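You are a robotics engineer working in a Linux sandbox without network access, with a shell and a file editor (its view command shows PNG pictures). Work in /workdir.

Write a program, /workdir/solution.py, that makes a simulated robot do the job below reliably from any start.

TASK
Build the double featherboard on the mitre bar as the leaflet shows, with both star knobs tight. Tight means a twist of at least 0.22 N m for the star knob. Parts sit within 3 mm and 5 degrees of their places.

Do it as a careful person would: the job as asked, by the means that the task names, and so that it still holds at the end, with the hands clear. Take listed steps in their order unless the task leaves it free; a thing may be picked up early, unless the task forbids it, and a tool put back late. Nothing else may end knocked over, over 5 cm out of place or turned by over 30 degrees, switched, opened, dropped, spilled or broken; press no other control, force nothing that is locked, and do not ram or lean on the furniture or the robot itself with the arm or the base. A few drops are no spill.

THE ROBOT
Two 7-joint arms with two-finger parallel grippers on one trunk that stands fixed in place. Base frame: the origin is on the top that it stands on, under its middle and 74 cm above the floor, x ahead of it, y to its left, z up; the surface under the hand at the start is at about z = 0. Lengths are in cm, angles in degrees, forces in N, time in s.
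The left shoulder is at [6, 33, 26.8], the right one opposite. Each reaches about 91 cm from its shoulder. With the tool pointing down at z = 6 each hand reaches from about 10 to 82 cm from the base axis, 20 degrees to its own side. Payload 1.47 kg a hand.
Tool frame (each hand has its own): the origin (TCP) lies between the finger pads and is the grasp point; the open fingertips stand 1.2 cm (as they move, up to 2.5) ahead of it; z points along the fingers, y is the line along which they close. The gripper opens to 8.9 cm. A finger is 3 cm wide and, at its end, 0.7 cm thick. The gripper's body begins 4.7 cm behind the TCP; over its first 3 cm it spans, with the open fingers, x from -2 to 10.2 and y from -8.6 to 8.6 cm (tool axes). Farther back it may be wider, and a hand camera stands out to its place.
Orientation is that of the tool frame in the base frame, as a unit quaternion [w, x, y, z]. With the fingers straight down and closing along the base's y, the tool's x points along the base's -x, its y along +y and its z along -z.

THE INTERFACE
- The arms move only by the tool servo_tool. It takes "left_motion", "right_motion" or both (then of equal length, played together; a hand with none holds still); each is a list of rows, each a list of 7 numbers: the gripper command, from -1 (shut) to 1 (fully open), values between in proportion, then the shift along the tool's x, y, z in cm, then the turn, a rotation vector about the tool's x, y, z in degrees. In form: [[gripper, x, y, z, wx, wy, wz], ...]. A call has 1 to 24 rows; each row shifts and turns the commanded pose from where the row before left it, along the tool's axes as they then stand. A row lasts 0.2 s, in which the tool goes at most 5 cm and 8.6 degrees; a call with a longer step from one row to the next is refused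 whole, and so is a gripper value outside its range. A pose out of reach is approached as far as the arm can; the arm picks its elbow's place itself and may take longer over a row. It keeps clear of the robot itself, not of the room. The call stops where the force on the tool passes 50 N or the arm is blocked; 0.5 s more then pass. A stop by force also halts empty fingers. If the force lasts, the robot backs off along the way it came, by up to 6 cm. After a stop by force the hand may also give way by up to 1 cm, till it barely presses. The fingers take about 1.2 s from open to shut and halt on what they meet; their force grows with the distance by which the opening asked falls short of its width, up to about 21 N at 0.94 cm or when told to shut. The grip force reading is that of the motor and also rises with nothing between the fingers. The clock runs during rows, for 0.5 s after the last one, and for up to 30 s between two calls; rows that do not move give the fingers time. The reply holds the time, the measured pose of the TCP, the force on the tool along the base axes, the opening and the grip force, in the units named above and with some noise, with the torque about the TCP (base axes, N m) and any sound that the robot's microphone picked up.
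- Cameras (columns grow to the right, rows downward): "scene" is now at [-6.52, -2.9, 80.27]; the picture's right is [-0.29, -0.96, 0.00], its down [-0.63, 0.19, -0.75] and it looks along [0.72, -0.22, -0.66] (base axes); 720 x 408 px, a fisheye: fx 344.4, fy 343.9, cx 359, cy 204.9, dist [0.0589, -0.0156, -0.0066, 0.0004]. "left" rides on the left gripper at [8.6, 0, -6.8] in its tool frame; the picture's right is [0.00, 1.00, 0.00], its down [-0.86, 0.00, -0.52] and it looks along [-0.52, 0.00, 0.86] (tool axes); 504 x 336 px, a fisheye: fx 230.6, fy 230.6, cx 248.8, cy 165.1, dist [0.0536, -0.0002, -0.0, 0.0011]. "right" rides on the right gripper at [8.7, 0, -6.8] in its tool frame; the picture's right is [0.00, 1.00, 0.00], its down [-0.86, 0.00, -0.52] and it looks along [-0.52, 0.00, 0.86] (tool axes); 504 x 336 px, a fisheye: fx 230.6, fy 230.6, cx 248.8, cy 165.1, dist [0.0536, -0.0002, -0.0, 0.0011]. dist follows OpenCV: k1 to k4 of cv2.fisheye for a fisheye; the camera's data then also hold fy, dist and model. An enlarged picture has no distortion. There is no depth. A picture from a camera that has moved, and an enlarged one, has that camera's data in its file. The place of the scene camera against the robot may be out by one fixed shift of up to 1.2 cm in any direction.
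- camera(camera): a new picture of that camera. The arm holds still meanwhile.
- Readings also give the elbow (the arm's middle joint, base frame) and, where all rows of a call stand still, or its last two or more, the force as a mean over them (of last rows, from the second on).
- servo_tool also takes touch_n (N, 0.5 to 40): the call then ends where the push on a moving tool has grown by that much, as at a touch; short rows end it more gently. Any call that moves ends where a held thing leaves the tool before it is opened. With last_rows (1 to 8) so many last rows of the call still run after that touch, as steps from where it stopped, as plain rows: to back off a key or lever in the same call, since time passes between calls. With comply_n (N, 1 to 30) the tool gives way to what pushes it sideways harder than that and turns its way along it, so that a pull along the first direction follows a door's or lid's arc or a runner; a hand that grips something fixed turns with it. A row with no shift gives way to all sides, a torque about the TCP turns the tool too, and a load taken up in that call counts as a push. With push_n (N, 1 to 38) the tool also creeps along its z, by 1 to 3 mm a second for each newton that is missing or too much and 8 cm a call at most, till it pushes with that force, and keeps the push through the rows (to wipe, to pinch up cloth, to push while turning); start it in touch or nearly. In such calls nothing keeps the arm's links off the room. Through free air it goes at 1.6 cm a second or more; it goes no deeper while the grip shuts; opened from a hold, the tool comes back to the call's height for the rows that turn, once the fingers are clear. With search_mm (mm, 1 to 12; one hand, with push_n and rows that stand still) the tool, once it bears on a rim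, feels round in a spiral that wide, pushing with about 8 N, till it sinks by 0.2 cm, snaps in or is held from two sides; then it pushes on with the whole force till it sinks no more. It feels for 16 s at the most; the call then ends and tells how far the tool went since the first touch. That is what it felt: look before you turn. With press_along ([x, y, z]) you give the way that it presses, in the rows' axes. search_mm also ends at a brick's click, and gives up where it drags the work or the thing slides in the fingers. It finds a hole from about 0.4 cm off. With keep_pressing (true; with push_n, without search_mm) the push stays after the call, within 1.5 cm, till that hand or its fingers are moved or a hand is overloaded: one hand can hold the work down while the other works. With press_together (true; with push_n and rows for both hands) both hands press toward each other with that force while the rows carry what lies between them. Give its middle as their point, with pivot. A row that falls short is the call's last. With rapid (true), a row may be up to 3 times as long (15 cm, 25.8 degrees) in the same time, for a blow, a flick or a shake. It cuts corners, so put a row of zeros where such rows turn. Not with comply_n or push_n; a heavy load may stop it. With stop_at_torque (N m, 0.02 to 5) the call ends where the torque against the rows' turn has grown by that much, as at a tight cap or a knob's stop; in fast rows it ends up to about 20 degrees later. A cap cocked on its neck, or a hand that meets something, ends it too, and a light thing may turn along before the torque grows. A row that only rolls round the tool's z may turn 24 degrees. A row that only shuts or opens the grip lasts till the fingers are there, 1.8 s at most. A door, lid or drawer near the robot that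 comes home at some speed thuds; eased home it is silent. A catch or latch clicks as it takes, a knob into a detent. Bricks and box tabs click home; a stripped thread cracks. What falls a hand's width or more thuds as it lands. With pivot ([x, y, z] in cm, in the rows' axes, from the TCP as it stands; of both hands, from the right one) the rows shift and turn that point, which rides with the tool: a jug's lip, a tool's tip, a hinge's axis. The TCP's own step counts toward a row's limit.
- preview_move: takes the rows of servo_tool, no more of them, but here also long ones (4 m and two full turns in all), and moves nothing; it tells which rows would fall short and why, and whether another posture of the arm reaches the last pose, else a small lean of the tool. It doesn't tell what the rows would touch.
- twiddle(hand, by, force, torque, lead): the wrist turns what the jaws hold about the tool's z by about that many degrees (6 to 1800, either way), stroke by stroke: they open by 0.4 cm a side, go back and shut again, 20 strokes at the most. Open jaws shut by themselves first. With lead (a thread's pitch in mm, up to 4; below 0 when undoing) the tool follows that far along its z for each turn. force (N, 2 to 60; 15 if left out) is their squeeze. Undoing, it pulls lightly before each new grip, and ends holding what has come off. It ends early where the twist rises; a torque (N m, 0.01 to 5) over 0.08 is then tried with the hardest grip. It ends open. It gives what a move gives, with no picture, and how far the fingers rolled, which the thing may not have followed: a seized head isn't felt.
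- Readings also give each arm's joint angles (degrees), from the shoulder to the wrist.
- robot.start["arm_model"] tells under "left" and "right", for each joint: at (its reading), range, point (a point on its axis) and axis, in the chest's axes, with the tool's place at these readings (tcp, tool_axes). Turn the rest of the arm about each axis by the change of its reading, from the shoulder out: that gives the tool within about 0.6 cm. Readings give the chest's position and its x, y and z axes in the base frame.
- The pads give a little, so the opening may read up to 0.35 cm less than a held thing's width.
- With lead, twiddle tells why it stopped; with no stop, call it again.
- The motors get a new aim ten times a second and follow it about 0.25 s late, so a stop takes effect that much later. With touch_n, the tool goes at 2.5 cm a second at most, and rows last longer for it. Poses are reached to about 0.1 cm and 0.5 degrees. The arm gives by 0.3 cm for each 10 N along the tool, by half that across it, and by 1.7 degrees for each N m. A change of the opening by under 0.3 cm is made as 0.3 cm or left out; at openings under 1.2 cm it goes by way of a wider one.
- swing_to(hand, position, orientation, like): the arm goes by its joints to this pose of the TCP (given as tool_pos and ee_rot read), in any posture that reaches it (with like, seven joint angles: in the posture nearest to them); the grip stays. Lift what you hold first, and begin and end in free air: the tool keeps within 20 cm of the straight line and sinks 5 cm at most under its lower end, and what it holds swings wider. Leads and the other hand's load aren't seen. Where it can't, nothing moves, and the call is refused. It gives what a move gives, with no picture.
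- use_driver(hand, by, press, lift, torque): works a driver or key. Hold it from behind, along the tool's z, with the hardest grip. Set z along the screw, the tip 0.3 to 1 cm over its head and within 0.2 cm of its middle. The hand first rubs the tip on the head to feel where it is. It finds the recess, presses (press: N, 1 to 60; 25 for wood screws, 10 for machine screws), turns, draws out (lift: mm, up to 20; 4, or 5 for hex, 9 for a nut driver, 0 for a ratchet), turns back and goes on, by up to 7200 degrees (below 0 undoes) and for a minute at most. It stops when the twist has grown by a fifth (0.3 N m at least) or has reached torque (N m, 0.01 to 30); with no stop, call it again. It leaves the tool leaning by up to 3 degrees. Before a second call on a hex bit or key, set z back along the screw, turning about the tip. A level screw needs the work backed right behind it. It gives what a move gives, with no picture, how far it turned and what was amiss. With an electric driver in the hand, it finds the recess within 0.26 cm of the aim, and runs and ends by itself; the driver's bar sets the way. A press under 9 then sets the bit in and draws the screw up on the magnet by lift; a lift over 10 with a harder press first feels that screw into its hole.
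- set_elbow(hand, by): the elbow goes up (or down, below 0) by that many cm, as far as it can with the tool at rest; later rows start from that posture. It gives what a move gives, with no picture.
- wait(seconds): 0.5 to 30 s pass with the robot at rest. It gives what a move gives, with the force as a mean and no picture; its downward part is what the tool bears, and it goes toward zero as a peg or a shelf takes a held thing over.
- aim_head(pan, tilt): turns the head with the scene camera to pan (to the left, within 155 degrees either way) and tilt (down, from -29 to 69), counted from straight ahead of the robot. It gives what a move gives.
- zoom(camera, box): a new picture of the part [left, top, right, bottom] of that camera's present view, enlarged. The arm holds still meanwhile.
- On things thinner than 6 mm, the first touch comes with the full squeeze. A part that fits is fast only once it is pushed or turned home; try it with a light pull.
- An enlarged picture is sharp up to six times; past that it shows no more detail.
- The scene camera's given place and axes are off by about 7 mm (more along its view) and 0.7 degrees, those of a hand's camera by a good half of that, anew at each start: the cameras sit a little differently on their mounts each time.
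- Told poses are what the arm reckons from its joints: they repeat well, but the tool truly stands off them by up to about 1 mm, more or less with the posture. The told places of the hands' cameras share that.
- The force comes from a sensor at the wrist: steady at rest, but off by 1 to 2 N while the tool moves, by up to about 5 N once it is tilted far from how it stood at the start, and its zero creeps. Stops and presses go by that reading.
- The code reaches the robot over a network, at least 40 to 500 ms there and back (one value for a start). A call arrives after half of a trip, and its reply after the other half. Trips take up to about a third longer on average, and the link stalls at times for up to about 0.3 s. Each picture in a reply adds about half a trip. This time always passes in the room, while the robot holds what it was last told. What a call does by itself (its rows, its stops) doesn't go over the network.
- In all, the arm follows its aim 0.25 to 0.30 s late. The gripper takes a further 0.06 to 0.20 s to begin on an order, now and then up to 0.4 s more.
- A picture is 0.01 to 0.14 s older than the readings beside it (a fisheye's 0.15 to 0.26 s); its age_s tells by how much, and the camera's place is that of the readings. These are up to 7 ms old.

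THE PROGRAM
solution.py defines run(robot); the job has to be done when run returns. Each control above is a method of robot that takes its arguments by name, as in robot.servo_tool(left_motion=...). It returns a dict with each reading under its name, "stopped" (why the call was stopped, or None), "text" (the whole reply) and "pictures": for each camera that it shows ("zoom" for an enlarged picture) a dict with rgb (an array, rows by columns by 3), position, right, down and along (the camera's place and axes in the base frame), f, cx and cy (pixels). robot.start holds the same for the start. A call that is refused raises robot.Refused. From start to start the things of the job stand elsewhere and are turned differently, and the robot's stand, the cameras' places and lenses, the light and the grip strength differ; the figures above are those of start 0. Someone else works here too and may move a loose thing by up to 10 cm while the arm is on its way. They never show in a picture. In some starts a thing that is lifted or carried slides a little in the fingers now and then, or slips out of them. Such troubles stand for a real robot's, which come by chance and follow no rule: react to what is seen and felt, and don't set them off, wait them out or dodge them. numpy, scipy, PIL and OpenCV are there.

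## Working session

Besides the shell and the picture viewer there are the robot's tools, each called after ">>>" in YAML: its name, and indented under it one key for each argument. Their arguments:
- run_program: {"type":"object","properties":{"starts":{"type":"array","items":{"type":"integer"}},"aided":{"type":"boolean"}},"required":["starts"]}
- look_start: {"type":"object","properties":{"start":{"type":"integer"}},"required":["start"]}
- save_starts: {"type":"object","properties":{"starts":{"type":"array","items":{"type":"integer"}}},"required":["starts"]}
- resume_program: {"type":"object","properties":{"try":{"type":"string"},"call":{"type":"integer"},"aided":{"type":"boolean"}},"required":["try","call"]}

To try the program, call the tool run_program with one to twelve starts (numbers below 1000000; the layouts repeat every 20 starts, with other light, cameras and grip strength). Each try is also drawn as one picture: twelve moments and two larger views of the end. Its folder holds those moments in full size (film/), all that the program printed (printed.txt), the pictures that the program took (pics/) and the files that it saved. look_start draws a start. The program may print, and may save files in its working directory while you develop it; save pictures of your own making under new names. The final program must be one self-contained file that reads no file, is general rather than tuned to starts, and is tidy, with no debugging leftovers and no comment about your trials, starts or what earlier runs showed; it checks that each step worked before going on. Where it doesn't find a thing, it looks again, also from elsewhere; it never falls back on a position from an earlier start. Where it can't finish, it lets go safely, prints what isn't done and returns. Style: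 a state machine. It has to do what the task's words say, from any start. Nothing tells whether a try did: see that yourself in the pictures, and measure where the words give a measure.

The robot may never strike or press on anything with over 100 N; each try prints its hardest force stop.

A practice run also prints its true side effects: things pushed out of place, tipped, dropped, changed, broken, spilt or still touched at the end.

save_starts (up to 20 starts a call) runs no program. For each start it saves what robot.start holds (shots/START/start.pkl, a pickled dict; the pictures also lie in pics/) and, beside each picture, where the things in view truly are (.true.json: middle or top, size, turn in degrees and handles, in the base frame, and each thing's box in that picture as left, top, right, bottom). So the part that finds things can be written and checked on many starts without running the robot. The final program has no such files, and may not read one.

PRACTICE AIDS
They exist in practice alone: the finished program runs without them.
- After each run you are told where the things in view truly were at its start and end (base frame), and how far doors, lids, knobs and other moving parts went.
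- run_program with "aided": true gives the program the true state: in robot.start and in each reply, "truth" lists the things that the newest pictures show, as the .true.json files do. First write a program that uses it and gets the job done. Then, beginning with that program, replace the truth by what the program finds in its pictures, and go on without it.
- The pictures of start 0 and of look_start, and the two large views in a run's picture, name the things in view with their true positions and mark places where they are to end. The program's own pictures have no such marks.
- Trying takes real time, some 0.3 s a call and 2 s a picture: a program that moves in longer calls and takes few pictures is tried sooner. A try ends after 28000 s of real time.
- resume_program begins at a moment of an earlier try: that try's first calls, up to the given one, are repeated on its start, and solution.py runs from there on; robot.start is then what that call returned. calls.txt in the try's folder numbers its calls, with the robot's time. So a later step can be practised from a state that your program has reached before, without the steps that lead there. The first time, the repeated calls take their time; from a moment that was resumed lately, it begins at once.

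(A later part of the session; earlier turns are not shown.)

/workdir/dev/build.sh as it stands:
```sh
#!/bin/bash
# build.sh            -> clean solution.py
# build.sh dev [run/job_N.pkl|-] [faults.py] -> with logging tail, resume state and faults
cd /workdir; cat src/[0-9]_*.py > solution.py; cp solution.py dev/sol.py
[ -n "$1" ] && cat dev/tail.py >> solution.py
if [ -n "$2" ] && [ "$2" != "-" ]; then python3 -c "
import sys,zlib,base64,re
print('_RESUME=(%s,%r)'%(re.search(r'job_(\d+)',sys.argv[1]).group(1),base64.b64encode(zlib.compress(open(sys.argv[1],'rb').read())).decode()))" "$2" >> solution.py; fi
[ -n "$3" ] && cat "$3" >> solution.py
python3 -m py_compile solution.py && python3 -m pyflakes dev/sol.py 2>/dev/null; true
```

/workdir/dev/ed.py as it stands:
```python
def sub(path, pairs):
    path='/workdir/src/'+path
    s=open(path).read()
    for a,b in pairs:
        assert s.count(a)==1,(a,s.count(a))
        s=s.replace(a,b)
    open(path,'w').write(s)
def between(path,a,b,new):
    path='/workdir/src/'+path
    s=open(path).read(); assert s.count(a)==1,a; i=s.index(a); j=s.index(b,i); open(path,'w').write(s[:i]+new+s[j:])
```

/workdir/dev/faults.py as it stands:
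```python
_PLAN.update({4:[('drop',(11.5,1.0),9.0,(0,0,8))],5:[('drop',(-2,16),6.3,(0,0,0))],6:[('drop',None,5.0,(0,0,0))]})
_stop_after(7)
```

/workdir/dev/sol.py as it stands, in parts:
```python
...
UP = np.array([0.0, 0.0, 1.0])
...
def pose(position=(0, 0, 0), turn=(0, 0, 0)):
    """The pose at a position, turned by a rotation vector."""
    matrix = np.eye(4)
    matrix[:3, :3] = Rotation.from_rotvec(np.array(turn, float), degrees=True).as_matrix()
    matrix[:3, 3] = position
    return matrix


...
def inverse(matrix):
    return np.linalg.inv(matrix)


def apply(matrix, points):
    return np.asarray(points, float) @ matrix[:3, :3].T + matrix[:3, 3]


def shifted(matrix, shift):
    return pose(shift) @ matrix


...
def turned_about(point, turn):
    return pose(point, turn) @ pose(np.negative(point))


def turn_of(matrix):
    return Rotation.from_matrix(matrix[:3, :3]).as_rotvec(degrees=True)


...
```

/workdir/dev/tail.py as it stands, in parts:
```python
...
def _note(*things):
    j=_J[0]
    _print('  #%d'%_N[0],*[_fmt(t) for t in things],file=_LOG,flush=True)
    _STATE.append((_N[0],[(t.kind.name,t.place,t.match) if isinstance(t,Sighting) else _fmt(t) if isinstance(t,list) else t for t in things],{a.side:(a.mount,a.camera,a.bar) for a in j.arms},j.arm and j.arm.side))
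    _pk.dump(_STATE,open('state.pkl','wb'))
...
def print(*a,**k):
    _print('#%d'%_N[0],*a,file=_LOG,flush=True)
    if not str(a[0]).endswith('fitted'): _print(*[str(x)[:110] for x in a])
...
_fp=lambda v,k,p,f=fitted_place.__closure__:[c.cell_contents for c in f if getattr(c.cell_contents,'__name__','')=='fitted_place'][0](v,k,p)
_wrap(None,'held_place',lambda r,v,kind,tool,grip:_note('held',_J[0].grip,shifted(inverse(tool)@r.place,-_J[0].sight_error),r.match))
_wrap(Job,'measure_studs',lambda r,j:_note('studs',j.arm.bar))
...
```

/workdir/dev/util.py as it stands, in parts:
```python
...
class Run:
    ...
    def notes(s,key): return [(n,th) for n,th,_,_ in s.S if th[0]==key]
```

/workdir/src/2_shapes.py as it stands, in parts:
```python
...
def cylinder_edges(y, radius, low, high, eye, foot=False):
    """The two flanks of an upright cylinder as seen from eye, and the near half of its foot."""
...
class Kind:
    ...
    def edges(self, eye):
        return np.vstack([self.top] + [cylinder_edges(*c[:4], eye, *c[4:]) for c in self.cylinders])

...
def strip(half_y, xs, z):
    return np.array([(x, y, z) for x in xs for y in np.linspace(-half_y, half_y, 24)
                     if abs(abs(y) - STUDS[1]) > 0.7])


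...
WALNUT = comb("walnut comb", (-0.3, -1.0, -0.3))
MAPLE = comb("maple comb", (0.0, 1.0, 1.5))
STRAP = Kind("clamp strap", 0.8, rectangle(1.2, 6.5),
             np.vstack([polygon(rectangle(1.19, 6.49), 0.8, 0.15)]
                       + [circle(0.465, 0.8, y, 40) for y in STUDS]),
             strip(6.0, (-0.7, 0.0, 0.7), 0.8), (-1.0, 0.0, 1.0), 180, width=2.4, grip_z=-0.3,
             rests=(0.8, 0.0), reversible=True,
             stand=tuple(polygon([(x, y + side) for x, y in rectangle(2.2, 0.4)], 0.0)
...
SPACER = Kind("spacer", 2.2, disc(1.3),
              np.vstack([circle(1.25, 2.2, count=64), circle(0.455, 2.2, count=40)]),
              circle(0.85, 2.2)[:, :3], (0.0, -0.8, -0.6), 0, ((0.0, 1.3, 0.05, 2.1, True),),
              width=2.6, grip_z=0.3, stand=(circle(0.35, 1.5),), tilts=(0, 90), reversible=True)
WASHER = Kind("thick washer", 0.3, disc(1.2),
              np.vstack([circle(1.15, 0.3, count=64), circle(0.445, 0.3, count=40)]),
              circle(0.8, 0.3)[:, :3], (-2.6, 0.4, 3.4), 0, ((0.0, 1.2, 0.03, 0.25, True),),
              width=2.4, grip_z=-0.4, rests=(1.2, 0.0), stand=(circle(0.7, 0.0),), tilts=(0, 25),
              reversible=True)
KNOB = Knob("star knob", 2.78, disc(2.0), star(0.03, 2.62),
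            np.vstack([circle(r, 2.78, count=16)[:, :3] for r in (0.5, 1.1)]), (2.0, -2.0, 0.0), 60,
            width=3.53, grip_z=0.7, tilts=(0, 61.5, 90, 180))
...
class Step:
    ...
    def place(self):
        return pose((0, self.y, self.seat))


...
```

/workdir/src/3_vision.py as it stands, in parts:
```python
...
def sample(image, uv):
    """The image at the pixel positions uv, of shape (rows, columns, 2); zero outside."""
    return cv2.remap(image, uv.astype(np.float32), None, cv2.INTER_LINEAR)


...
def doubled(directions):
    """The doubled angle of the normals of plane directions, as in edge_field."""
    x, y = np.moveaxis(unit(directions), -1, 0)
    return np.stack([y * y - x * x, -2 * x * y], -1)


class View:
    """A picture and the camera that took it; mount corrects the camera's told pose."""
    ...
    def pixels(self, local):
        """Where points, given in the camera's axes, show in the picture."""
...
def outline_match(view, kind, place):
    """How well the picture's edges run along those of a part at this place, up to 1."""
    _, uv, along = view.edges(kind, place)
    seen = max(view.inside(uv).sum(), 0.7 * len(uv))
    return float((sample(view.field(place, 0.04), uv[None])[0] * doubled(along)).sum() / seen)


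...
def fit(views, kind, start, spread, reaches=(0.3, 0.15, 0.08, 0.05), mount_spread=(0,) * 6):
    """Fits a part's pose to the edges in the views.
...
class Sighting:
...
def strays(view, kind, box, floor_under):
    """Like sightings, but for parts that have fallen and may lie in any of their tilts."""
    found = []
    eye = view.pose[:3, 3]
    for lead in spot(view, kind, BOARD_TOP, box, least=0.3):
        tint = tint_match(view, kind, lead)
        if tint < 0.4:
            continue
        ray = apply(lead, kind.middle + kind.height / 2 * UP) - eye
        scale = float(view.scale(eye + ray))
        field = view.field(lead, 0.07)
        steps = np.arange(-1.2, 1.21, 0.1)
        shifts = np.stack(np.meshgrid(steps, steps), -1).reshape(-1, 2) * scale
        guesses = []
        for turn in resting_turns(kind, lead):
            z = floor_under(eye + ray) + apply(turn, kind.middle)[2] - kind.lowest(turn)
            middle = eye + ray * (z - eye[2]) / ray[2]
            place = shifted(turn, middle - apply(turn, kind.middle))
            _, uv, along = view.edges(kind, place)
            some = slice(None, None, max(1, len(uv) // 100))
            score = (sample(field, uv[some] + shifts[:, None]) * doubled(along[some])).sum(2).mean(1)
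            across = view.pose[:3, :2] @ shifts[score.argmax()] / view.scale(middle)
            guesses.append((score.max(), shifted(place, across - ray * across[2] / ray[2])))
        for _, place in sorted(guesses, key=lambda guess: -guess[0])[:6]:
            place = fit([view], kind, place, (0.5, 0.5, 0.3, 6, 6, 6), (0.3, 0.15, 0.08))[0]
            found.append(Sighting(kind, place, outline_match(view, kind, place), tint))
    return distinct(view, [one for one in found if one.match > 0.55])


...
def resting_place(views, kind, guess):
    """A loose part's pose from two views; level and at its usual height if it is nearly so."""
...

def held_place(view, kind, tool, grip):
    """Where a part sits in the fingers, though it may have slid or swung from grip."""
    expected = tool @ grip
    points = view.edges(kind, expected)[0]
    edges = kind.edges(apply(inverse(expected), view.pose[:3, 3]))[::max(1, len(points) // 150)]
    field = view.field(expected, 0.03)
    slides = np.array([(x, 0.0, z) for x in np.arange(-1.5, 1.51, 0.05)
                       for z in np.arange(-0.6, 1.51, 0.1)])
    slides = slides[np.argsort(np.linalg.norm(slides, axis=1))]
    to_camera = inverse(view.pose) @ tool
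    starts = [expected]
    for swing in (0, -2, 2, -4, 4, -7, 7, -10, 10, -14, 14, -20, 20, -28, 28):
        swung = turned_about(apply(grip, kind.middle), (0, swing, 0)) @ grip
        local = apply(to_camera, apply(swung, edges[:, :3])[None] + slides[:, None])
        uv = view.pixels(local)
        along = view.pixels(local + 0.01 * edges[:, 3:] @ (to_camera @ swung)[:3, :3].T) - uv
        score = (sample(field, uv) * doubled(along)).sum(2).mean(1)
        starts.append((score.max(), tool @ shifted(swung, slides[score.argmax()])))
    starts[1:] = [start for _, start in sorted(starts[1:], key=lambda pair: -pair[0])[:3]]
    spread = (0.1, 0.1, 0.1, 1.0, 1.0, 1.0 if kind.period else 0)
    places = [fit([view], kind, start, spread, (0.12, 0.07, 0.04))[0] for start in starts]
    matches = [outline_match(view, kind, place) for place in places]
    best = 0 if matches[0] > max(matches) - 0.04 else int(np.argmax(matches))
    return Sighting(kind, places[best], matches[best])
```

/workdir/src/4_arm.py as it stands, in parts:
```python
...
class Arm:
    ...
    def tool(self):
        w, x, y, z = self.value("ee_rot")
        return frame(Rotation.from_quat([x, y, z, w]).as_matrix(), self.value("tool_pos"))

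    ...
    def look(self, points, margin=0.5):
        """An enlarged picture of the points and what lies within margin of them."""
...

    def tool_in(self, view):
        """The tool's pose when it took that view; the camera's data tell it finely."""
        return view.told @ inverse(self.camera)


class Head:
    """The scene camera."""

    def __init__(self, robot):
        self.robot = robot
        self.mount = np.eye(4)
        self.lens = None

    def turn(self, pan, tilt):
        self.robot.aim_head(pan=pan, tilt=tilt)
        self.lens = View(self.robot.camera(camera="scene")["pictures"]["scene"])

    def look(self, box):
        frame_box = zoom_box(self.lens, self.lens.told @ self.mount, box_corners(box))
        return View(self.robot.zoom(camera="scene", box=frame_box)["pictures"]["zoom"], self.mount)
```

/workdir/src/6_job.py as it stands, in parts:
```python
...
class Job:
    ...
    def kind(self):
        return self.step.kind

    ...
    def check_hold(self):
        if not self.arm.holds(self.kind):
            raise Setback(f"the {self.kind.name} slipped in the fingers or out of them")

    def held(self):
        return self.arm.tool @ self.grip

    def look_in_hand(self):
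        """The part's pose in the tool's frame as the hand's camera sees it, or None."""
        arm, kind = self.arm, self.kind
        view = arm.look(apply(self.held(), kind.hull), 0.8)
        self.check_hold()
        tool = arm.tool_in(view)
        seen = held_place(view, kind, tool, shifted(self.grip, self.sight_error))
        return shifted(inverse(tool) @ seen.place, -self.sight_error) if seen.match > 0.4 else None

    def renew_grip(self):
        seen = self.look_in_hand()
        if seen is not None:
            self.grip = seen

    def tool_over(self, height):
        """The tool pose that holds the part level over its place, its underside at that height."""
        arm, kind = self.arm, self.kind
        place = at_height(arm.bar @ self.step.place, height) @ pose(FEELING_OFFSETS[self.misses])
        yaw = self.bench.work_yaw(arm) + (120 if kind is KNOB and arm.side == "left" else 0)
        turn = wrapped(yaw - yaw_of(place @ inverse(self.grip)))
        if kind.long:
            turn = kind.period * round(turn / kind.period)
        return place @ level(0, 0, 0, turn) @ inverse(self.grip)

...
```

```bash
cd /workdir/dev && python3 - <<'EOF'
from ed import *
s=open('/workdir/src/3_vision.py').read()
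i=s.index('def held_place(')
s=s[:i]+'''def held_place(view, kind, tool, grip, way, slack):
    """Where a part sits in the fingers, though it may have swung from grip or slid along way.

    One view does not tell depth well, so it may have shifted along the tool's x by slack only.
    """
    expected = tool @ grip
    edges = kind.edges(apply(inverse(expected), view.pose[:3, 3]))
    edges = edges[::max(1, len(edges) // 150)]
    field = view.field(expected, 0.03)
    slides = np.outer(sorted(np.arange(-2.0, 2.01, 0.04), key=abs), way)
    to_camera = inverse(view.pose) @ tool
    guesses = []
    for swing in (0, -2, 2, -4, 4, -7, 7, -10, 10, -14, 14, -20, 20, -28, 28):
        swung = turned_about(apply(grip, kind.middle), (0, swing, 0)) @ grip
        local = apply(to_camera, apply(swung, edges[:, :3])[None] + slides[:, None])
        uv = view.pixels(local)
        along = view.pixels(local + 0.01 * edges[:, 3:] @ (to_camera @ swung)[:3, :3].T) - uv
        score = (sample(field, uv) * doubled(along)).sum(2).mean(1)
        guesses.append((score.max(), shifted(swung, slides[score.argmax()])))
    starts = [grip] + [start for _, start in sorted(guesses, key=lambda guess: -guess[0])[:3]]
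    in_hand = View(view.picture, inverse(tool) @ view.pose, view.fields)
    spread = (slack, 0.1, 0.1, 1.0, 1.0, 1.0 if kind.period else 0)
    places = [fit([in_hand], kind, start, spread, (0.12, 0.07, 0.04))[0] for start in starts]
    matches = [outline_match(in_hand, kind, place) for place in places]
    best = 0 if matches[0] > max(matches) - 0.06 else int(np.argmax(matches))
    return Sighting(kind, places[best], matches[best])


'''
s=s.replace("""    in_hand = View(view.picture, inverse(tool) @ view.pose, view.fields)
""","").replace("in_hand","view")
s=s.replace('''def held_place(view, kind, tool, grip, way, slack):
    """Where a part sits in the fingers, though it may have swung from grip or slid along way.

    One view does not tell depth well, so it may have shifted along the tool's x by slack only.
    """
    expected = tool @ grip
    edges = kind.edges(apply(inverse(expected), view.pose[:3, 3]))
''','''def held_place(view, kind, grip, way, slack):
    """Where a part sits in the fingers, though it may have swung from grip or slid along way.

    All poses are in the tool's frame here. One view does not tell depth well, so the part
    may have shifted along the tool's x by about slack only.
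    """
    edges = kind.edges(apply(inverse(grip), view.pose[:3, 3]))
''').replace("view.field(expected, 0.03)","view.field(grip, 0.03)").replace("to_camera = inverse(view.pose) @ tool","to_camera = inverse(view.pose)")
open('/workdir/src/3_vision.py','w').write(s)
sub('3_vision.py',[("            place = fit([view], kind, place, (0.5, 0.5, 0.3, 6, 6, 6), (0.3, 0.15, 0.08))[0]\n","            place = resting_place([view], kind, place)\n")])
sub('2_shapes.py',[("""        return np.vstack([self.top] + [cylinder_edges(*c[:4], eye, *c[4:]) for c in self.cylinders])""",
"""        top = self.top
        if eye[2] < self.height and not self.long:
            top = top[(top[:, :2] @ eye[:2] > 0) & (np.hypot(top[:, 0], top[:, 1]) > 1)]
        return np.vstack([top] + [cylinder_edges(*c[:4], eye, *c[4:]) for c in self.cylinders])""")])
between('6_job.py','    def look_in_hand(self):','    def tool_over(self','''    def look_in_hand(self, way, slack):
        """The part's pose in the tool's frame as the hand's camera sees it, or None."""
        arm = self.arm
        view = arm.look(apply(self.held(), self.kind.hull), 0.8)
        self.check_hold()
        view.pose = arm.camera @ arm.mount
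        seen = held_place(view, self.kind, shifted(self.grip, self.sight_error), way, slack)
        return shifted(seen.place, -self.sight_error) if seen.match > 0.4 else None

    def renew_grip(self):
        """Looks whether the part has slid down or swung in the fingers."""
        seen = self.look_in_hand(-UP @ self.arm.tool[:3, :3], 0.02)
        if seen is not None:
            self.grip = seen

''')
sub('6_job.py',[("seen = self.look_in_hand()\n        if seen is not None:\n            error","seen = self.look_in_hand((1, 0, 0), 0.1)\n        if seen is not None:\n            error")])
between('4_arm.py','\n    def tool_in(self, view):','\n\nclass Head:','')
s=open('tail.py').read()
s=s.replace("lambda r,v,kind,tool,grip:_note('held',_J[0].grip,shifted(inverse(tool)@r.place,-_J[0].sight_error),r.match))","lambda r,v,kind,*a:_note('held',_J[0].grip,shifted(r.place,-_J[0].sight_error),r.match,kind.name[:6],'ref' if a[-1]>0.05 else ''))")
open('tail.py','w').write(s)
EOF
./build.sh dev; cat > t_held.py <<'EOF'
from util import *
K={k.name:k for k in (WALNUT,MAPLE,STRAP,SPACER,WASHER,KNOB)}
for name in sys.argv[1:]:
    r=Run(name); kind=None; first=False; held=dict(r.notes('held'))
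    for l in open(r.R+'log.txt'):
        if '> choose' in l: kind=K.get(l.split('choose ')[1].strip())
        if '> grasp' in l: first=True
        if ' held ' in l:
            n=int(l.split()[0][1:]); v=r.view(n); mount,camera,_=r.arm(n); tool=r.tool(n); v.pose=camera@mount; th=held[n]
            if first:
                grip=th[1]; s=held_place(v,kind,grip,(1,0,0),0.1); err=(s.place[:3,3]-grip[:3,3])*(1,0,1); grip=shifted(s.place,-err); first=False
                print('\n',name[:3],n,kind.name[:6],'err',err[[0,2]].round(2),'%.2f'%s.match,end=' ')
            else:
                s=held_place(v,kind,shifted(grip,err),-UP@tool[:3,:3],0.02); new=shifted(s.place,-err)
                print('|',(new[:3,3]-grip[:3,3]).round(2),turn_of(new@inverse(grip)).round(1),'%.2f'%s.match,end=' '); grip=new
EOF
python3 t_held.py 013 018 | cut -c1-260
```

```text
 013 63 walnut err [-0.12  0.03] 0.93 | [-0. -0. -0.] [-0. -0. -0.] 0.93 
 013 94 spacer err [-0.08  0.  ] 0.85 | [-0.01 -0.   -0.  ] [ 0.  -0.1 -0. ] 0.85 
 013 125 spacer err [-0.07  0.01] 0.87 | [-0.01 -0.01  0.01] [ 0.1  0.  -0. ] 0.85 
 013 162 maple  err [-0.12  0.07] 0.96 
 013 196 maple  err [-0.12  0.07] 0.97 | [-0.    0.    0.56] [-0.1  0.9 -0. ] 0.91 
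 013 228 clamp  err [-0.05  0.03] 0.91 | [ 0.  0. -0.] [-0.2 -0.   0. ] 0.86 
 013 262 thick  err [-0.14  0.06] 0.88 | [-0.  0. -0.] [-0.  -0.1  0. ] 0.79 
 013 293 thick  err [-0.13  0.05] 0.88 | [-0.01 -0.    0.01] [-0.1  0.  -0. ] 0.80 
 013 329 star k err [-0.1  -0.04] 0.81 | [-0.01  0.    0.01] [-0.3  0.5  0.1] 0.81 
 013 372 star k err [-0.09 -0.04] 0.82 | [-0.01 -0.   -0.  ] [-0.  -0.3  0.1] 0.85 
 018 228 clamp  err [-0.05  0.02] 0.92 
 018 267 clamp  err [ 0.01 -0.03] 0.90 | [-0.    0.01 -0.01] [-0.4  0.1  0. ] 0.83 | [-0.  0.  0.] [-0.3 -0.1  0. ] 0.82 | [-0.  0. -0.] [-0.1  0.   0. ] 0.81 
 018 313 thick  err [-0.14  0.03] 0.88 
 018 353 thick  err [-0.14  0.04] 0.84 | [-0. -0.  0.] [-0. -0. -0.] 0.72 | [-0.08  0.01  0.02] [  0.1 -27.7  -0. ] 0.58 | [-0. -0.  0.] [ 0.   0.3 -0. ] 0.58 | [-0. -0.  0.] [ 0.1  0.2 -0. ] 0.58 
 018 398 thick  err [0.02 0.08] 0.83 | [-0.   -0.    0.01] [-0.  0. -0.] 0.74 | [ 0.01 -0.   -0.03] [ 0.3 -2.9 -0. ] 0.72 | [-0.    0.   -0.04] [-0.1 -4.3  0. ] 0.70 | [-0.02  0.   -0.1 ] [ -0. -14.   0.] 0.75 | [-0.17 -0.02  0.23] [  0.2 -14.3  -0. ] 0.87 | [
 018 477 thick  err [-0.13  0.06] 0.86 | [-0.  0. -0.] [-0.  -0.1  0. ] 0.74 
 018 506 thick  err [-0.12  0.07] 0.88 
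 018 549 thick  err [-0.09  0.05] 0.84 | [-0.   -0.    0.01] [-0.   0.1  0. ] 0.69 
```

```bash
cd /workdir && wc -l src/*.py && cat dev/build.sh && ls runs
```

```text
  103 src/1_geometry.py
  226 src/2_shapes.py
  370 src/3_vision.py
  228 src/4_arm.py
  162 src/5_bench.py
  482 src/6_job.py
 1571 total
#!/bin/bash
# build.sh            -> clean solution.py
# build.sh dev [run/job_N.pkl|-] [faults.py] -> with logging tail, resume state and faults
cd /workdir; cat src/[0-9]_*.py > solution.py; cp solution.py dev/sol.py
[ -n "$1" ] && cat dev/tail.py >> solution.py
if [ -n "$2" ] && [ "$2" != "-" ]; then python3 -c "
import sys,zlib,base64,re
print('_RESUME=(%s,%r)'%(re.search(r'job_(\d+)',sys.argv[1]).group(1),base64.b64encode(zlib.compress(open(sys.argv[1],'rb').read())).decode()))" "$2" >> solution.py; fi
[ -n "$3" ] && cat "$3" >> solution.py
python3 -m py_compile solution.py && python3 -m pyflakes dev/sol.py 2>/dev/null; true
002_start1
003_start0
004_start0
005_start0
006_start0
007_start0
008_start0
008_start14
008_start3
008_start7
009_start0
010_start0
010_start14
010_start3
011_start3
012_start0
012_start14
012_start3
013_start0
014_start0
015_start0
016_start0
017_start0
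018_start0
```

```bash
cd /workdir && cat src/6_job.py
```

```text
# ---------------------------------------------------------------- the job

THREAD_PITCH_MM = 1.25
KNOB_TORQUE = 0.35
LEAST_KNOB_TURN = 1400
MAX_RETRIES = 14
MAX_BUMPS = 2
CALIBRATION_VIEWS = ((-55, 3, 5), (40, -4, -5), (100, 4, -4), (155, -3, 5), (0, 4, 5), (0, -3, -6))
SEARCH_VIEWS = ((7, 26), (12, 9), (-6, 9), (-6, -9), (12, -9), (7, -26))
FEELING_OFFSETS = [(0, 0, 0)] * 2 + [0.22 * level(0, 0, 0, yaw)[:3, 0] for yaw in range(0, 360, 60)]


class Job:
    """The state machine: each state is a method that returns the next one."""

    def __init__(self, robot):
        self.robot = robot
        self.arms = [Arm(robot, "left"), Arm(robot, "right")]
        self.head = Head(robot)
        self.bench = Bench()
        self.retries = 0                # since the last part was fitted
        self.arm = None                 # the arm at work
        self.studs_seen_by = None
        self.part = None                # the part being fetched or held
        self.grip = None                # its pose in the tool's frame
        self.sight_error = np.zeros(3)  # what the hand's camera adds to that pose
        self.hanging_force = 0.0        # what the wrist reads while it hangs free
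        self.misses = 0                 # times it came down on the studs' tips
        self.lifted = False
        self.home = False               # it was felt to be seated, or tight
        self.turned = 0.0

    def run(self):
        state = self.find_bar
        while state:
            try:
                state = state()
            except (Setback, self.robot.Refused) as setback:
                state = self.retry(self.recover, setback)

    def retry(self, state, reason):
        print(reason)
        self.retries += 1
        hopeless = self.retries > MAX_RETRIES or sum(arm.bumps for arm in self.arms) > MAX_BUMPS
        return self.give_up if hopeless else state

    @property
    def step(self):
        return self.bench.todo[0]

    @property
    def kind(self):
        return self.step.kind

    # ---- helpers

    def park(self, arm):
        x, y = self.bench.bar[:2, 3]
        arm.travel(pointing_down((max(x + 7, 35), y + 27 * arm.outward, 24), 90 * arm.outward))

    def use(self, arm):
        self.park(next(other for other in self.arms if other is not arm))
        self.arm = arm

    def use_arm_near(self, place):
        side = place[1, 3] - self.bench.bar[1, 3]
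        self.use(self.arms[0 if side > 8 or (side > -8 and place[1, 3] > 6) else 1])

    def stand_over_bar(self, turn=0):
        arm = self.arm
        arm.jaws(FULL_OPENING)
        arm.travel(pointing_down((*arm.bar[:2, 3], 16.0), self.bench.work_yaw(arm) + turn * arm.outward))

    def measure_studs(self):
        """Renews this arm's idea of the bar's pose from the studs' tips."""
        arm = self.arm
        capped = [step.y for step in self.bench.fitted if step.kind is KNOB]
        tips = stud_tips(self.step.seat + 1.0, [y for y in STUDS if y not in capped])
        for turn, slack in ((0, 0.1), (50, 0.4), (100, 0.4)):
            self.stand_over_bar(turn)
            view = arm.look(apply(arm.bar, tips.top[:, :3]), 1.2)
            bar = fit([view], tips, arm.bar, (slack, slack, 0, 0, 0, 4 * slack),
                      (2 * slack, slack, 0.05, 0.04))[0]
            if outline_match(view, tips, bar) > 0.45:
                arm.bar, self.studs_seen_by = bar, arm
                return
        raise Setback("the studs are not where they were")

    def check_hold(self):
        if not self.arm.holds(self.kind):
            raise Setback(f"the {self.kind.name} slipped in the fingers or out of them")

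    def held(self):
        return self.arm.tool @ self.grip

    def look_in_hand(self, way, slack):
        """The part's pose in the tool's frame as the hand's camera sees it, or None."""
        arm = self.arm
        view = arm.look(apply(self.held(), self.kind.hull), 0.8)
        self.check_hold()
        view.pose = arm.camera @ arm.mount
        seen = held_place(view, self.kind, shifted(self.grip, self.sight_error), way, slack)
        return shifted(seen.place, -self.sight_error) if seen.match > 0.4 else None

    def renew_grip(self):
        """Looks whether the part has slid down or swung in the fingers."""
        seen = self.look_in_hand(-UP @ self.arm.tool[:3, :3], 0.02)
        if seen is not None:
            self.grip = seen

    def tool_over(self, height):
        """The tool pose that holds the part level over its place, its underside at that height."""
        arm, kind = self.arm, self.kind
        place = at_height(arm.bar @ self.step.place, height) @ pose(FEELING_OFFSETS[self.misses])
        yaw = self.bench.work_yaw(arm) + (120 if kind is KNOB and arm.side == "left" else 0)
        turn = wrapped(yaw - yaw_of(place @ inverse(self.grip)))
        if kind.long:
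            turn = kind.period * round(turn / kind.period)
        return place @ level(0, 0, 0, turn) @ inverse(self.grip)

    def convey(self, target, speed):
        """Moves the held part through free air."""
        stopped = self.arm.move(target, speed)
        self.part.place = self.held()
        self.check_hold()
        if stopped:
            raise Setback(f"carrying the {self.kind.name} was stopped: {stopped}")

    def lift_to(self, height, speed):
        rise = height - self.kind.lowest(self.held())
        if rise > 0.1:
            self.convey(shifted(self.arm.aim, rise * UP), speed)

    def bring_over(self, height, speed):
        over = self.tool_over(height)
        for target in self.arm.turns_to(yaw_of(over))[:-1] + [over]:
            self.convey(target, speed)

    def sink_to(self, height, speed, force):
        """Lowers the held part's underside to that height; tells whether it touched on the way."""
        drop = self.held()[2, 3] - height
        touched = self.arm.move(shifted(self.arm.aim, -drop * UP), speed, touch_n=force)
        self.check_hold()
        return bool(touched)

    def on_studs(self):
        place = self.held()
        return apart(place, self.arm.bar @ self.step.place) < 0.6 and place[2, 3] < STUD_TIP - 0.45

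    def let_go(self):
        """Opens the fingers a little and draws them off the part."""
        arm = self.arm
        if arm.command < -0.9:
            arm.jaws(arm.opening + 1.2)
        if arm.aim[2, 3] < 15.0:
            arm.move(arm.aim @ pose((0, 0, -2.5)) if tilt_of(arm.aim) < 150 else arm.aim, 4.0)
            arm.rise(16.0, 6.0)

    # ---- states: getting ready

    def find_bar(self):
        """Looks for the mitre bar, with the head turned several ways if need be."""
        box = (12, -32, 52, 32)
        for pan, tilt in ((0, 62), (20, 60), (-20, 60)):
            self.head.turn(pan, tilt)
            found = sightings(self.head.look(box), BAR, box, [BOARD_TOP], slack=1.0)
            if found:
                x, y = found[0].place[:2, 3]
                self.bench.bar = level(x, y, BOARD_TOP, wrapped(yaw_of(found[0].place), 180))
                return self.calibrate
            for arm in self.arms:
                arm.travel(pointing_down((38, 36 * arm.outward, 30), 90 * arm.outward))
        raise Setback("the mitre bar is not in sight")

    def calibrate(self):
        """Learns how a hand's camera truly sits, from views of the bar from several sides."""
        bench, arm = self.bench, next((arm for arm in self.arms if arm.bar is None), None)
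        if arm is None:
            return self.survey
        self.use(arm)
        arm.jaws(FULL_OPENING)
        views, bars, cameras = [], [], []
        for turn, x, y in CALIBRATION_VIEWS:
            arm.travel(pointing_down(apply(at_height(bench.bar, TRAVEL_Z), (x, y, 0)),
                                     bench.work_yaw(arm) + (turn + 7 * self.retries) * arm.outward))
            view = arm.look(apply(bench.bar, BAR.hull), 1.5)
            found = sightings(view, BAR, box_round(bench.bar, 4), BOARD_TOP + np.array([-1, 0, 1]), 1.0)
            if found:
                place = fit([view], BAR, found[0].place, (0.3, 0.3, 0.3, 0.7, 0.7, 1), (0.2, 0.1))[0]
                views.append(view)
                bars.append(place @ level(0, 0, 0, 0 if place[:3, 1] @ bench.bar[:3, 1] > 0 else 180))
                cameras.append(inverse(arm.tool) @ view.told)
        if len(views) < 5:
            raise Setback("the hand's camera does not see the mitre bar well")
        mount, bar = mount_from(views, bars)
        for view in views:
            view.pose = view.told @ mount
        bar, change = fit(views, BAR, bar, (0.2, 0.2, 0, 0, 0, 0.3), (0.15, 0.08, 0.05), (0.2,) * 6)
        if np.median([outline_match(view, BAR, bar) for view in views]) < 0.6:
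            raise Setback("the views of the mitre bar do not agree")
        arm.camera = frame(np.mean(cameras, 0)[:3, :3], np.mean(cameras, 0)[:3, 3])
        arm.mount, arm.bar, bench.bar = mount @ change, bar, bar
        return self.calibrate

    def survey(self):
        """Notes where the loose parts lie, from the head with both arms out of the way."""
        bench = self.bench
        for arm in self.arms:
            self.park(arm)
        self.head.turn(0, 62)
        if not bench.fitted:
            view = self.head.look(box_round(bench.bar, 14))
            for found in sightings(view, BAR, box_round(bench.bar, 4), [BOARD_TOP], 0.3)[:1]:
                seen = level(*found.place[:3, 3], wrapped(yaw_of(found.place), 180))
                self.head.mount = inverse(view.told) @ bench.bar @ inverse(seen) @ view.pose
        bench.loose = []
        views = [(self.head.look(box), box) for box in bench.halves()]
        for view, box in views:
            bench.add(bench.loose_in(view, {step.kind for step in bench.todo}, box))
        if sum(one.kind is self.kind for one in bench.loose) < sum(s.kind is self.kind for s in bench.todo):
            for view, box in views:
                bench.add(bench.loose_in(view, [self.kind], box, fallen=True))
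        return self.choose

    # ---- states: fetching a part

    def choose(self):
        """Picks the leaflet's next part, the arm on its side and, of two studs, the farther."""
        bench = self.bench
        known = [one for one in bench.loose if one.kind is self.kind]
        if not known:
            return self.search
        best = max(one.merit for one in known)
        self.part = min((one for one in known if one.merit > best - 0.15),
                        key=lambda one: apart(one.place, bench.bar))
        pair = [step for step in bench.todo if step.kind is self.kind]
        pair.sort(key=lambda step: -apart(bench.bar @ step.place, self.part.place))
        bench.todo[:len(pair)] = pair
        self.use_arm_near(self.part.place)
        if self.studs_seen_by is not self.arm:
            self.measure_studs()
        return self.approach

    def search(self):
        """Looks with the hands' cameras where the part was last known to be, then all over the board."""
        bench = self.bench
        spots = [bench.last_seen[self.kind]] if self.kind in bench.last_seen else []
        for place in spots + [bench.bar @ pose((x, y, 0)) for x, y in SEARCH_VIEWS]:
            self.use_arm_near(place)
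            over = pointing_down((*place[:2, 3], TRAVEL_Z + 3), bench.work_yaw(self.arm) + 20 * self.retries)
            if self.arm.posture(over) is not None:
                self.arm.jaws(FULL_OPENING)
                self.arm.travel(over)
                box = box_round(over, 14)
                found = bench.loose_in(self.arm.look(box_corners(box)), [self.kind], box, fallen=True)
                if found:
                    bench.add(found)
                    return self.choose
        bench.false_leads = []
        raise Setback(f"no loose {self.kind.name} is in sight")

    def approach(self):
        """Goes over the part and measures it from high up and from close by."""
        arm, kind, part, bench = self.arm, self.kind, self.part, self.bench
        arm.travel(bench.view_of(arm, part))
        arm.jaws(FULL_OPENING)
        for margin in (1.5, 12.0):
            box = box_round(part.place, margin)
            far = arm.look(apply(part.place, kind.hull), margin + 1)
            found = bench.loose_in(far, [kind], box)
            if not found or found[0].match < 0.8 or tilt_of(part.place) > 1:
                found = bench.loose_in(far, [kind], box, fallen=True)
            if found:
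                break
        else:
            bench.false_leads.append(part.middle)
            return self.retry(self.survey, f"the {kind.name} is no longer where it was")
        expected = part.place
        part.place = min(found, key=lambda one: apart(one.place, expected)).place
        if apart(part.place, expected) > 2.5:
            return self.retry(self.choose, f"the {kind.name} has moved")
        grasp = bench.grasp_for(arm, part)
        arm.travel(grasp.over)
        arm.jaws(grasp.opening)
        arm.go(grasp.near, 12.0)
        near = arm.look(apply(part.place, kind.hull), 0.8)
        place = resting_place([far, near], kind, part.place)
        if outline_match(near, kind, place) < 0.4:
            bench.false_leads.append(part.middle)
            return self.retry(self.approach, f"the {kind.name} does not lie as it seemed")
        part.place = place
        return self.grasp

    def grasp(self):
        """Closes the fingers on the part and notes how it looks in them."""
        arm, kind, part = self.arm, self.kind, self.part
        grasp = self.bench.grasp_for(arm, part)
        if np.linalg.norm(turn_of(inverse(arm.aim) @ grasp.tool)) > 8:
            arm.travel(grasp.over)
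        arm.jaws(grasp.opening)
        arm.go(grasp.near, 8.0)
        touched = arm.move(grasp.tool, 2.0, touch_n=4.0)
        if not touched or arm.aim[2, 3] < grasp.tool[2, 3] + 0.15:
            arm.jaws(0.0)
        if not arm.holds(kind):
            self.let_go()
            return self.retry(self.approach, f"the fingers did not get hold of the {kind.name}")
        self.bench.add_stand(part)
        self.grip, self.sight_error = inverse(arm.tool) @ part.place, np.zeros(3)
        self.lifted, self.home, self.misses, self.turned = True, False, 0, 0.0
        if tilt_of(part.place) > MAX_TILT:
            return self.retry(self.set_down, f"the {kind.name} has to be stood up")
        seen = self.look_in_hand((1, 0, 0), 0.1)
        if seen is not None:
            error = (seen[:3, 3] - self.grip[:3, 3]) * (1, 0, 1)
            if np.linalg.norm(error) < 0.35 and tilt_of(part.place) < 1:
                self.sight_error = error
            self.grip = shifted(seen, -self.sight_error)
        return self.carry

    def carry(self):
        """Brings the part over the studs; where there is room it stays low, in case it should fall."""
        arm = self.arm
        low_way, height = self.bench.route(self.part, arm.bar @ self.step.place)
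        self.convey(shifted(arm.aim, 1.5 * UP), 3.0)
        if np.linalg.norm(low_way) > 3:
            self.lift_to(LOW_CARRY, 6.0)
            self.convey(shifted(arm.aim, low_way), 8.0)
        self.lift_to(height, 8.0)
        self.bring_over(height, 10.0)
        return self.enter

    # ---- states: fitting a part

    def enter(self):
        """Lines the part up as it now sits in the fingers and feels it onto the studs' tips."""
        self.renew_grip()
        self.hanging_force = self.arm.value("ft_force")[2]
        self.bring_over(STUD_TIP + 1.0, 3.0)
        touched = self.sink_to(STUD_TIP - 0.8, 0.7, 5.0)
        if self.kind is KNOB:
            return self.start_thread if touched else self.miss
        return self.lower if self.on_studs() else self.miss

    def miss(self):
        """Lifts the part off the tips for another try, a little to one side."""
        self.lift_to(STUD_TIP + 1.5, 3.0)
        if self.misses + 1 == len(FEELING_OFFSETS):
            raise Setback(f"the {self.kind.name} does not go onto the studs")
        self.misses += 1
        return self.enter

    def lower(self):
        """Slides the part down the studs until it or the fingertips meet the stack."""
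        seat = BOARD_TOP + self.step.seat
        for _ in range(3):
            tips = finger_corners(self.arm.tool, self.kind.width)[:, 2].min()
            stop = seat + max(self.held()[2, 3] - tips, 0)
            if self.held()[2, 3] < stop + 0.6 or not self.sink_to(stop + 0.4, 2.5, 8.0):
                self.sink_to(seat - 0.3, 0.4, 3.0)
            if self.held()[2, 3] < stop + 0.3:
                self.home = True
                return self.verify
            self.renew_grip()
        raise Setback(f"the {self.kind.name} sticks on the studs")

    def start_thread(self):
        """Turns the knob into its first thread and tries it with a light pull before letting go."""
        arm = self.arm
        rows = [np.r_[0, 0, 0, -8.0 * self.grip[:3, 2]]] * 24
        arm.servo(rows, push_n=4.0, pivot=self.grip[:3, 3].tolist(), stop_at_torque=0.15)
        arm.aim = start = arm.tool
        for _ in range(8):
            arm.move(shifted(arm.aim, 0.1 * UP), 0.5)
            arm.rest(3)
            self.check_hold()
            if arm.value("ft_force")[2] < self.hanging_force - 2.0:
                arm.move(shifted(arm.aim, -0.1 * UP), 0.5)
                self.part.place = self.held()
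                return self.tighten
            if arm.tool[2, 3] > start[2, 3] + 0.3:
                break
        return self.miss

    def tighten(self):
        """Takes the knob squarely on the stud's axis and screws it down until the twist rises."""
        arm, knob = self.arm, self.part.place
        arm.jaws(KNOB.width + 1.2)
        yaw = yaw_of(arm.aim) + wrapped(yaw_of(knob) + 90 - yaw_of(arm.aim), KNOB.period)
        tool = pointing_down((*(arm.bar @ self.step.place)[:2, 3],
                              knob[2, 3] + KNOB.grip_z + fingertips(KNOB.width)), yaw)
        arm.go(at_height(tool, max(tool[2, 3], arm.aim[2, 3])), 4.0)
        arm.move(tool, 2.0, touch_n=4.0)
        stopped = None
        while not stopped and self.turned < 3 * LEAST_KNOB_TURN:
            stopped = arm.twiddle(by=1080, lead=THREAD_PITCH_MM, torque=KNOB_TORQUE)
            self.turned += max(abs(arm.reading.get("fingers rolled", 0.0)), 0 if stopped else 360)
        if "torque" not in (stopped or ""):
            raise Setback(f"the star knob does not get tight: {stopped or 'it keeps turning'}")
        if self.turned < LEAST_KNOB_TURN:
            arm.twiddle(by=-self.turned - 360, lead=-THREAD_PITCH_MM)
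            self.turned = 0.0
            raise Setback("the star knob binds before it is down")
        self.home = True
        return self.verify

    def verify(self):
        """Lets go and looks from over the bar whether the part lies in its place."""
        arm, kind, bench = self.arm, self.kind, self.bench
        self.let_go()
        self.studs_seen_by = None
        place = arm.bar @ self.step.place
        for turn in (0, 70) if self.home else (0,):
            self.stand_over_bar(turn)
            seen = fitted_place(arm.look(apply(place, kind.hull), 0.8), kind, place)
            if seen.match > 0.45:
                break
        else:
            self.lifted = False
            bench.last_seen[kind], bench.false_leads = self.part.place, []
            return self.survey
        if kind is KNOB and not self.home:
            self.part.place = seen.place
            return self.tighten
        print(f"{kind.name} fitted")
        bench.fitted.append(bench.todo.pop(0))
        bench.loose.remove(self.part)
        self.lifted, self.retries = False, 0
        if not bench.todo:
            return self.finish
        self.measure_studs()
        return self.choose

    # ---- states: trouble and the end

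    def set_down(self):
        """Puts the held part on a free spot of the board, to take it afresh."""
        arm = self.arm
        tool = self.bench.rest_for(arm, self.part, self.grip)
        arm.rise(arm.aim[2, 3] + 2.0, 3.0)
        arm.travel(shifted(tool, 2.5 * UP))
        arm.move(shifted(tool, -0.8 * UP), 1.0, touch_n=3.0)
        self.part.place, self.lifted = self.held(), False
        self.let_go()
        return self.choose

    def recover(self):
        """After a setback: finds out what the hand holds and carries on from there."""
        if self.arm and self.arm.loaded():
            return self.verify if self.on_studs() else self.set_down
        if self.lifted:
            return self.verify
        if self.arm:
            self.let_go()
        return self.survey if all(arm.bar is not None for arm in self.arms) else self.find_bar

    def finish(self):
        self.clear_hands()
        print("the featherboard is built")

    def give_up(self):
        with suppress(Setback, self.robot.Refused):
            if self.arm and self.arm.loaded() and not self.on_studs():
                self.set_down()
        self.clear_hands()
        print("not done:", ", ".join(step.kind.name for step in self.bench.todo))

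    def clear_hands(self):
        with suppress(Setback, self.robot.Refused):
            if self.arm:
                if self.arm.loaded():
                    self.arm.move(at_height(self.arm.aim, 3.0), 2.0, touch_n=3.0)
                self.let_go()
                for arm in self.arms:
                    self.park(arm)

    def note(self, *things):
        pass


def run(robot):
    Job(robot).run()
```

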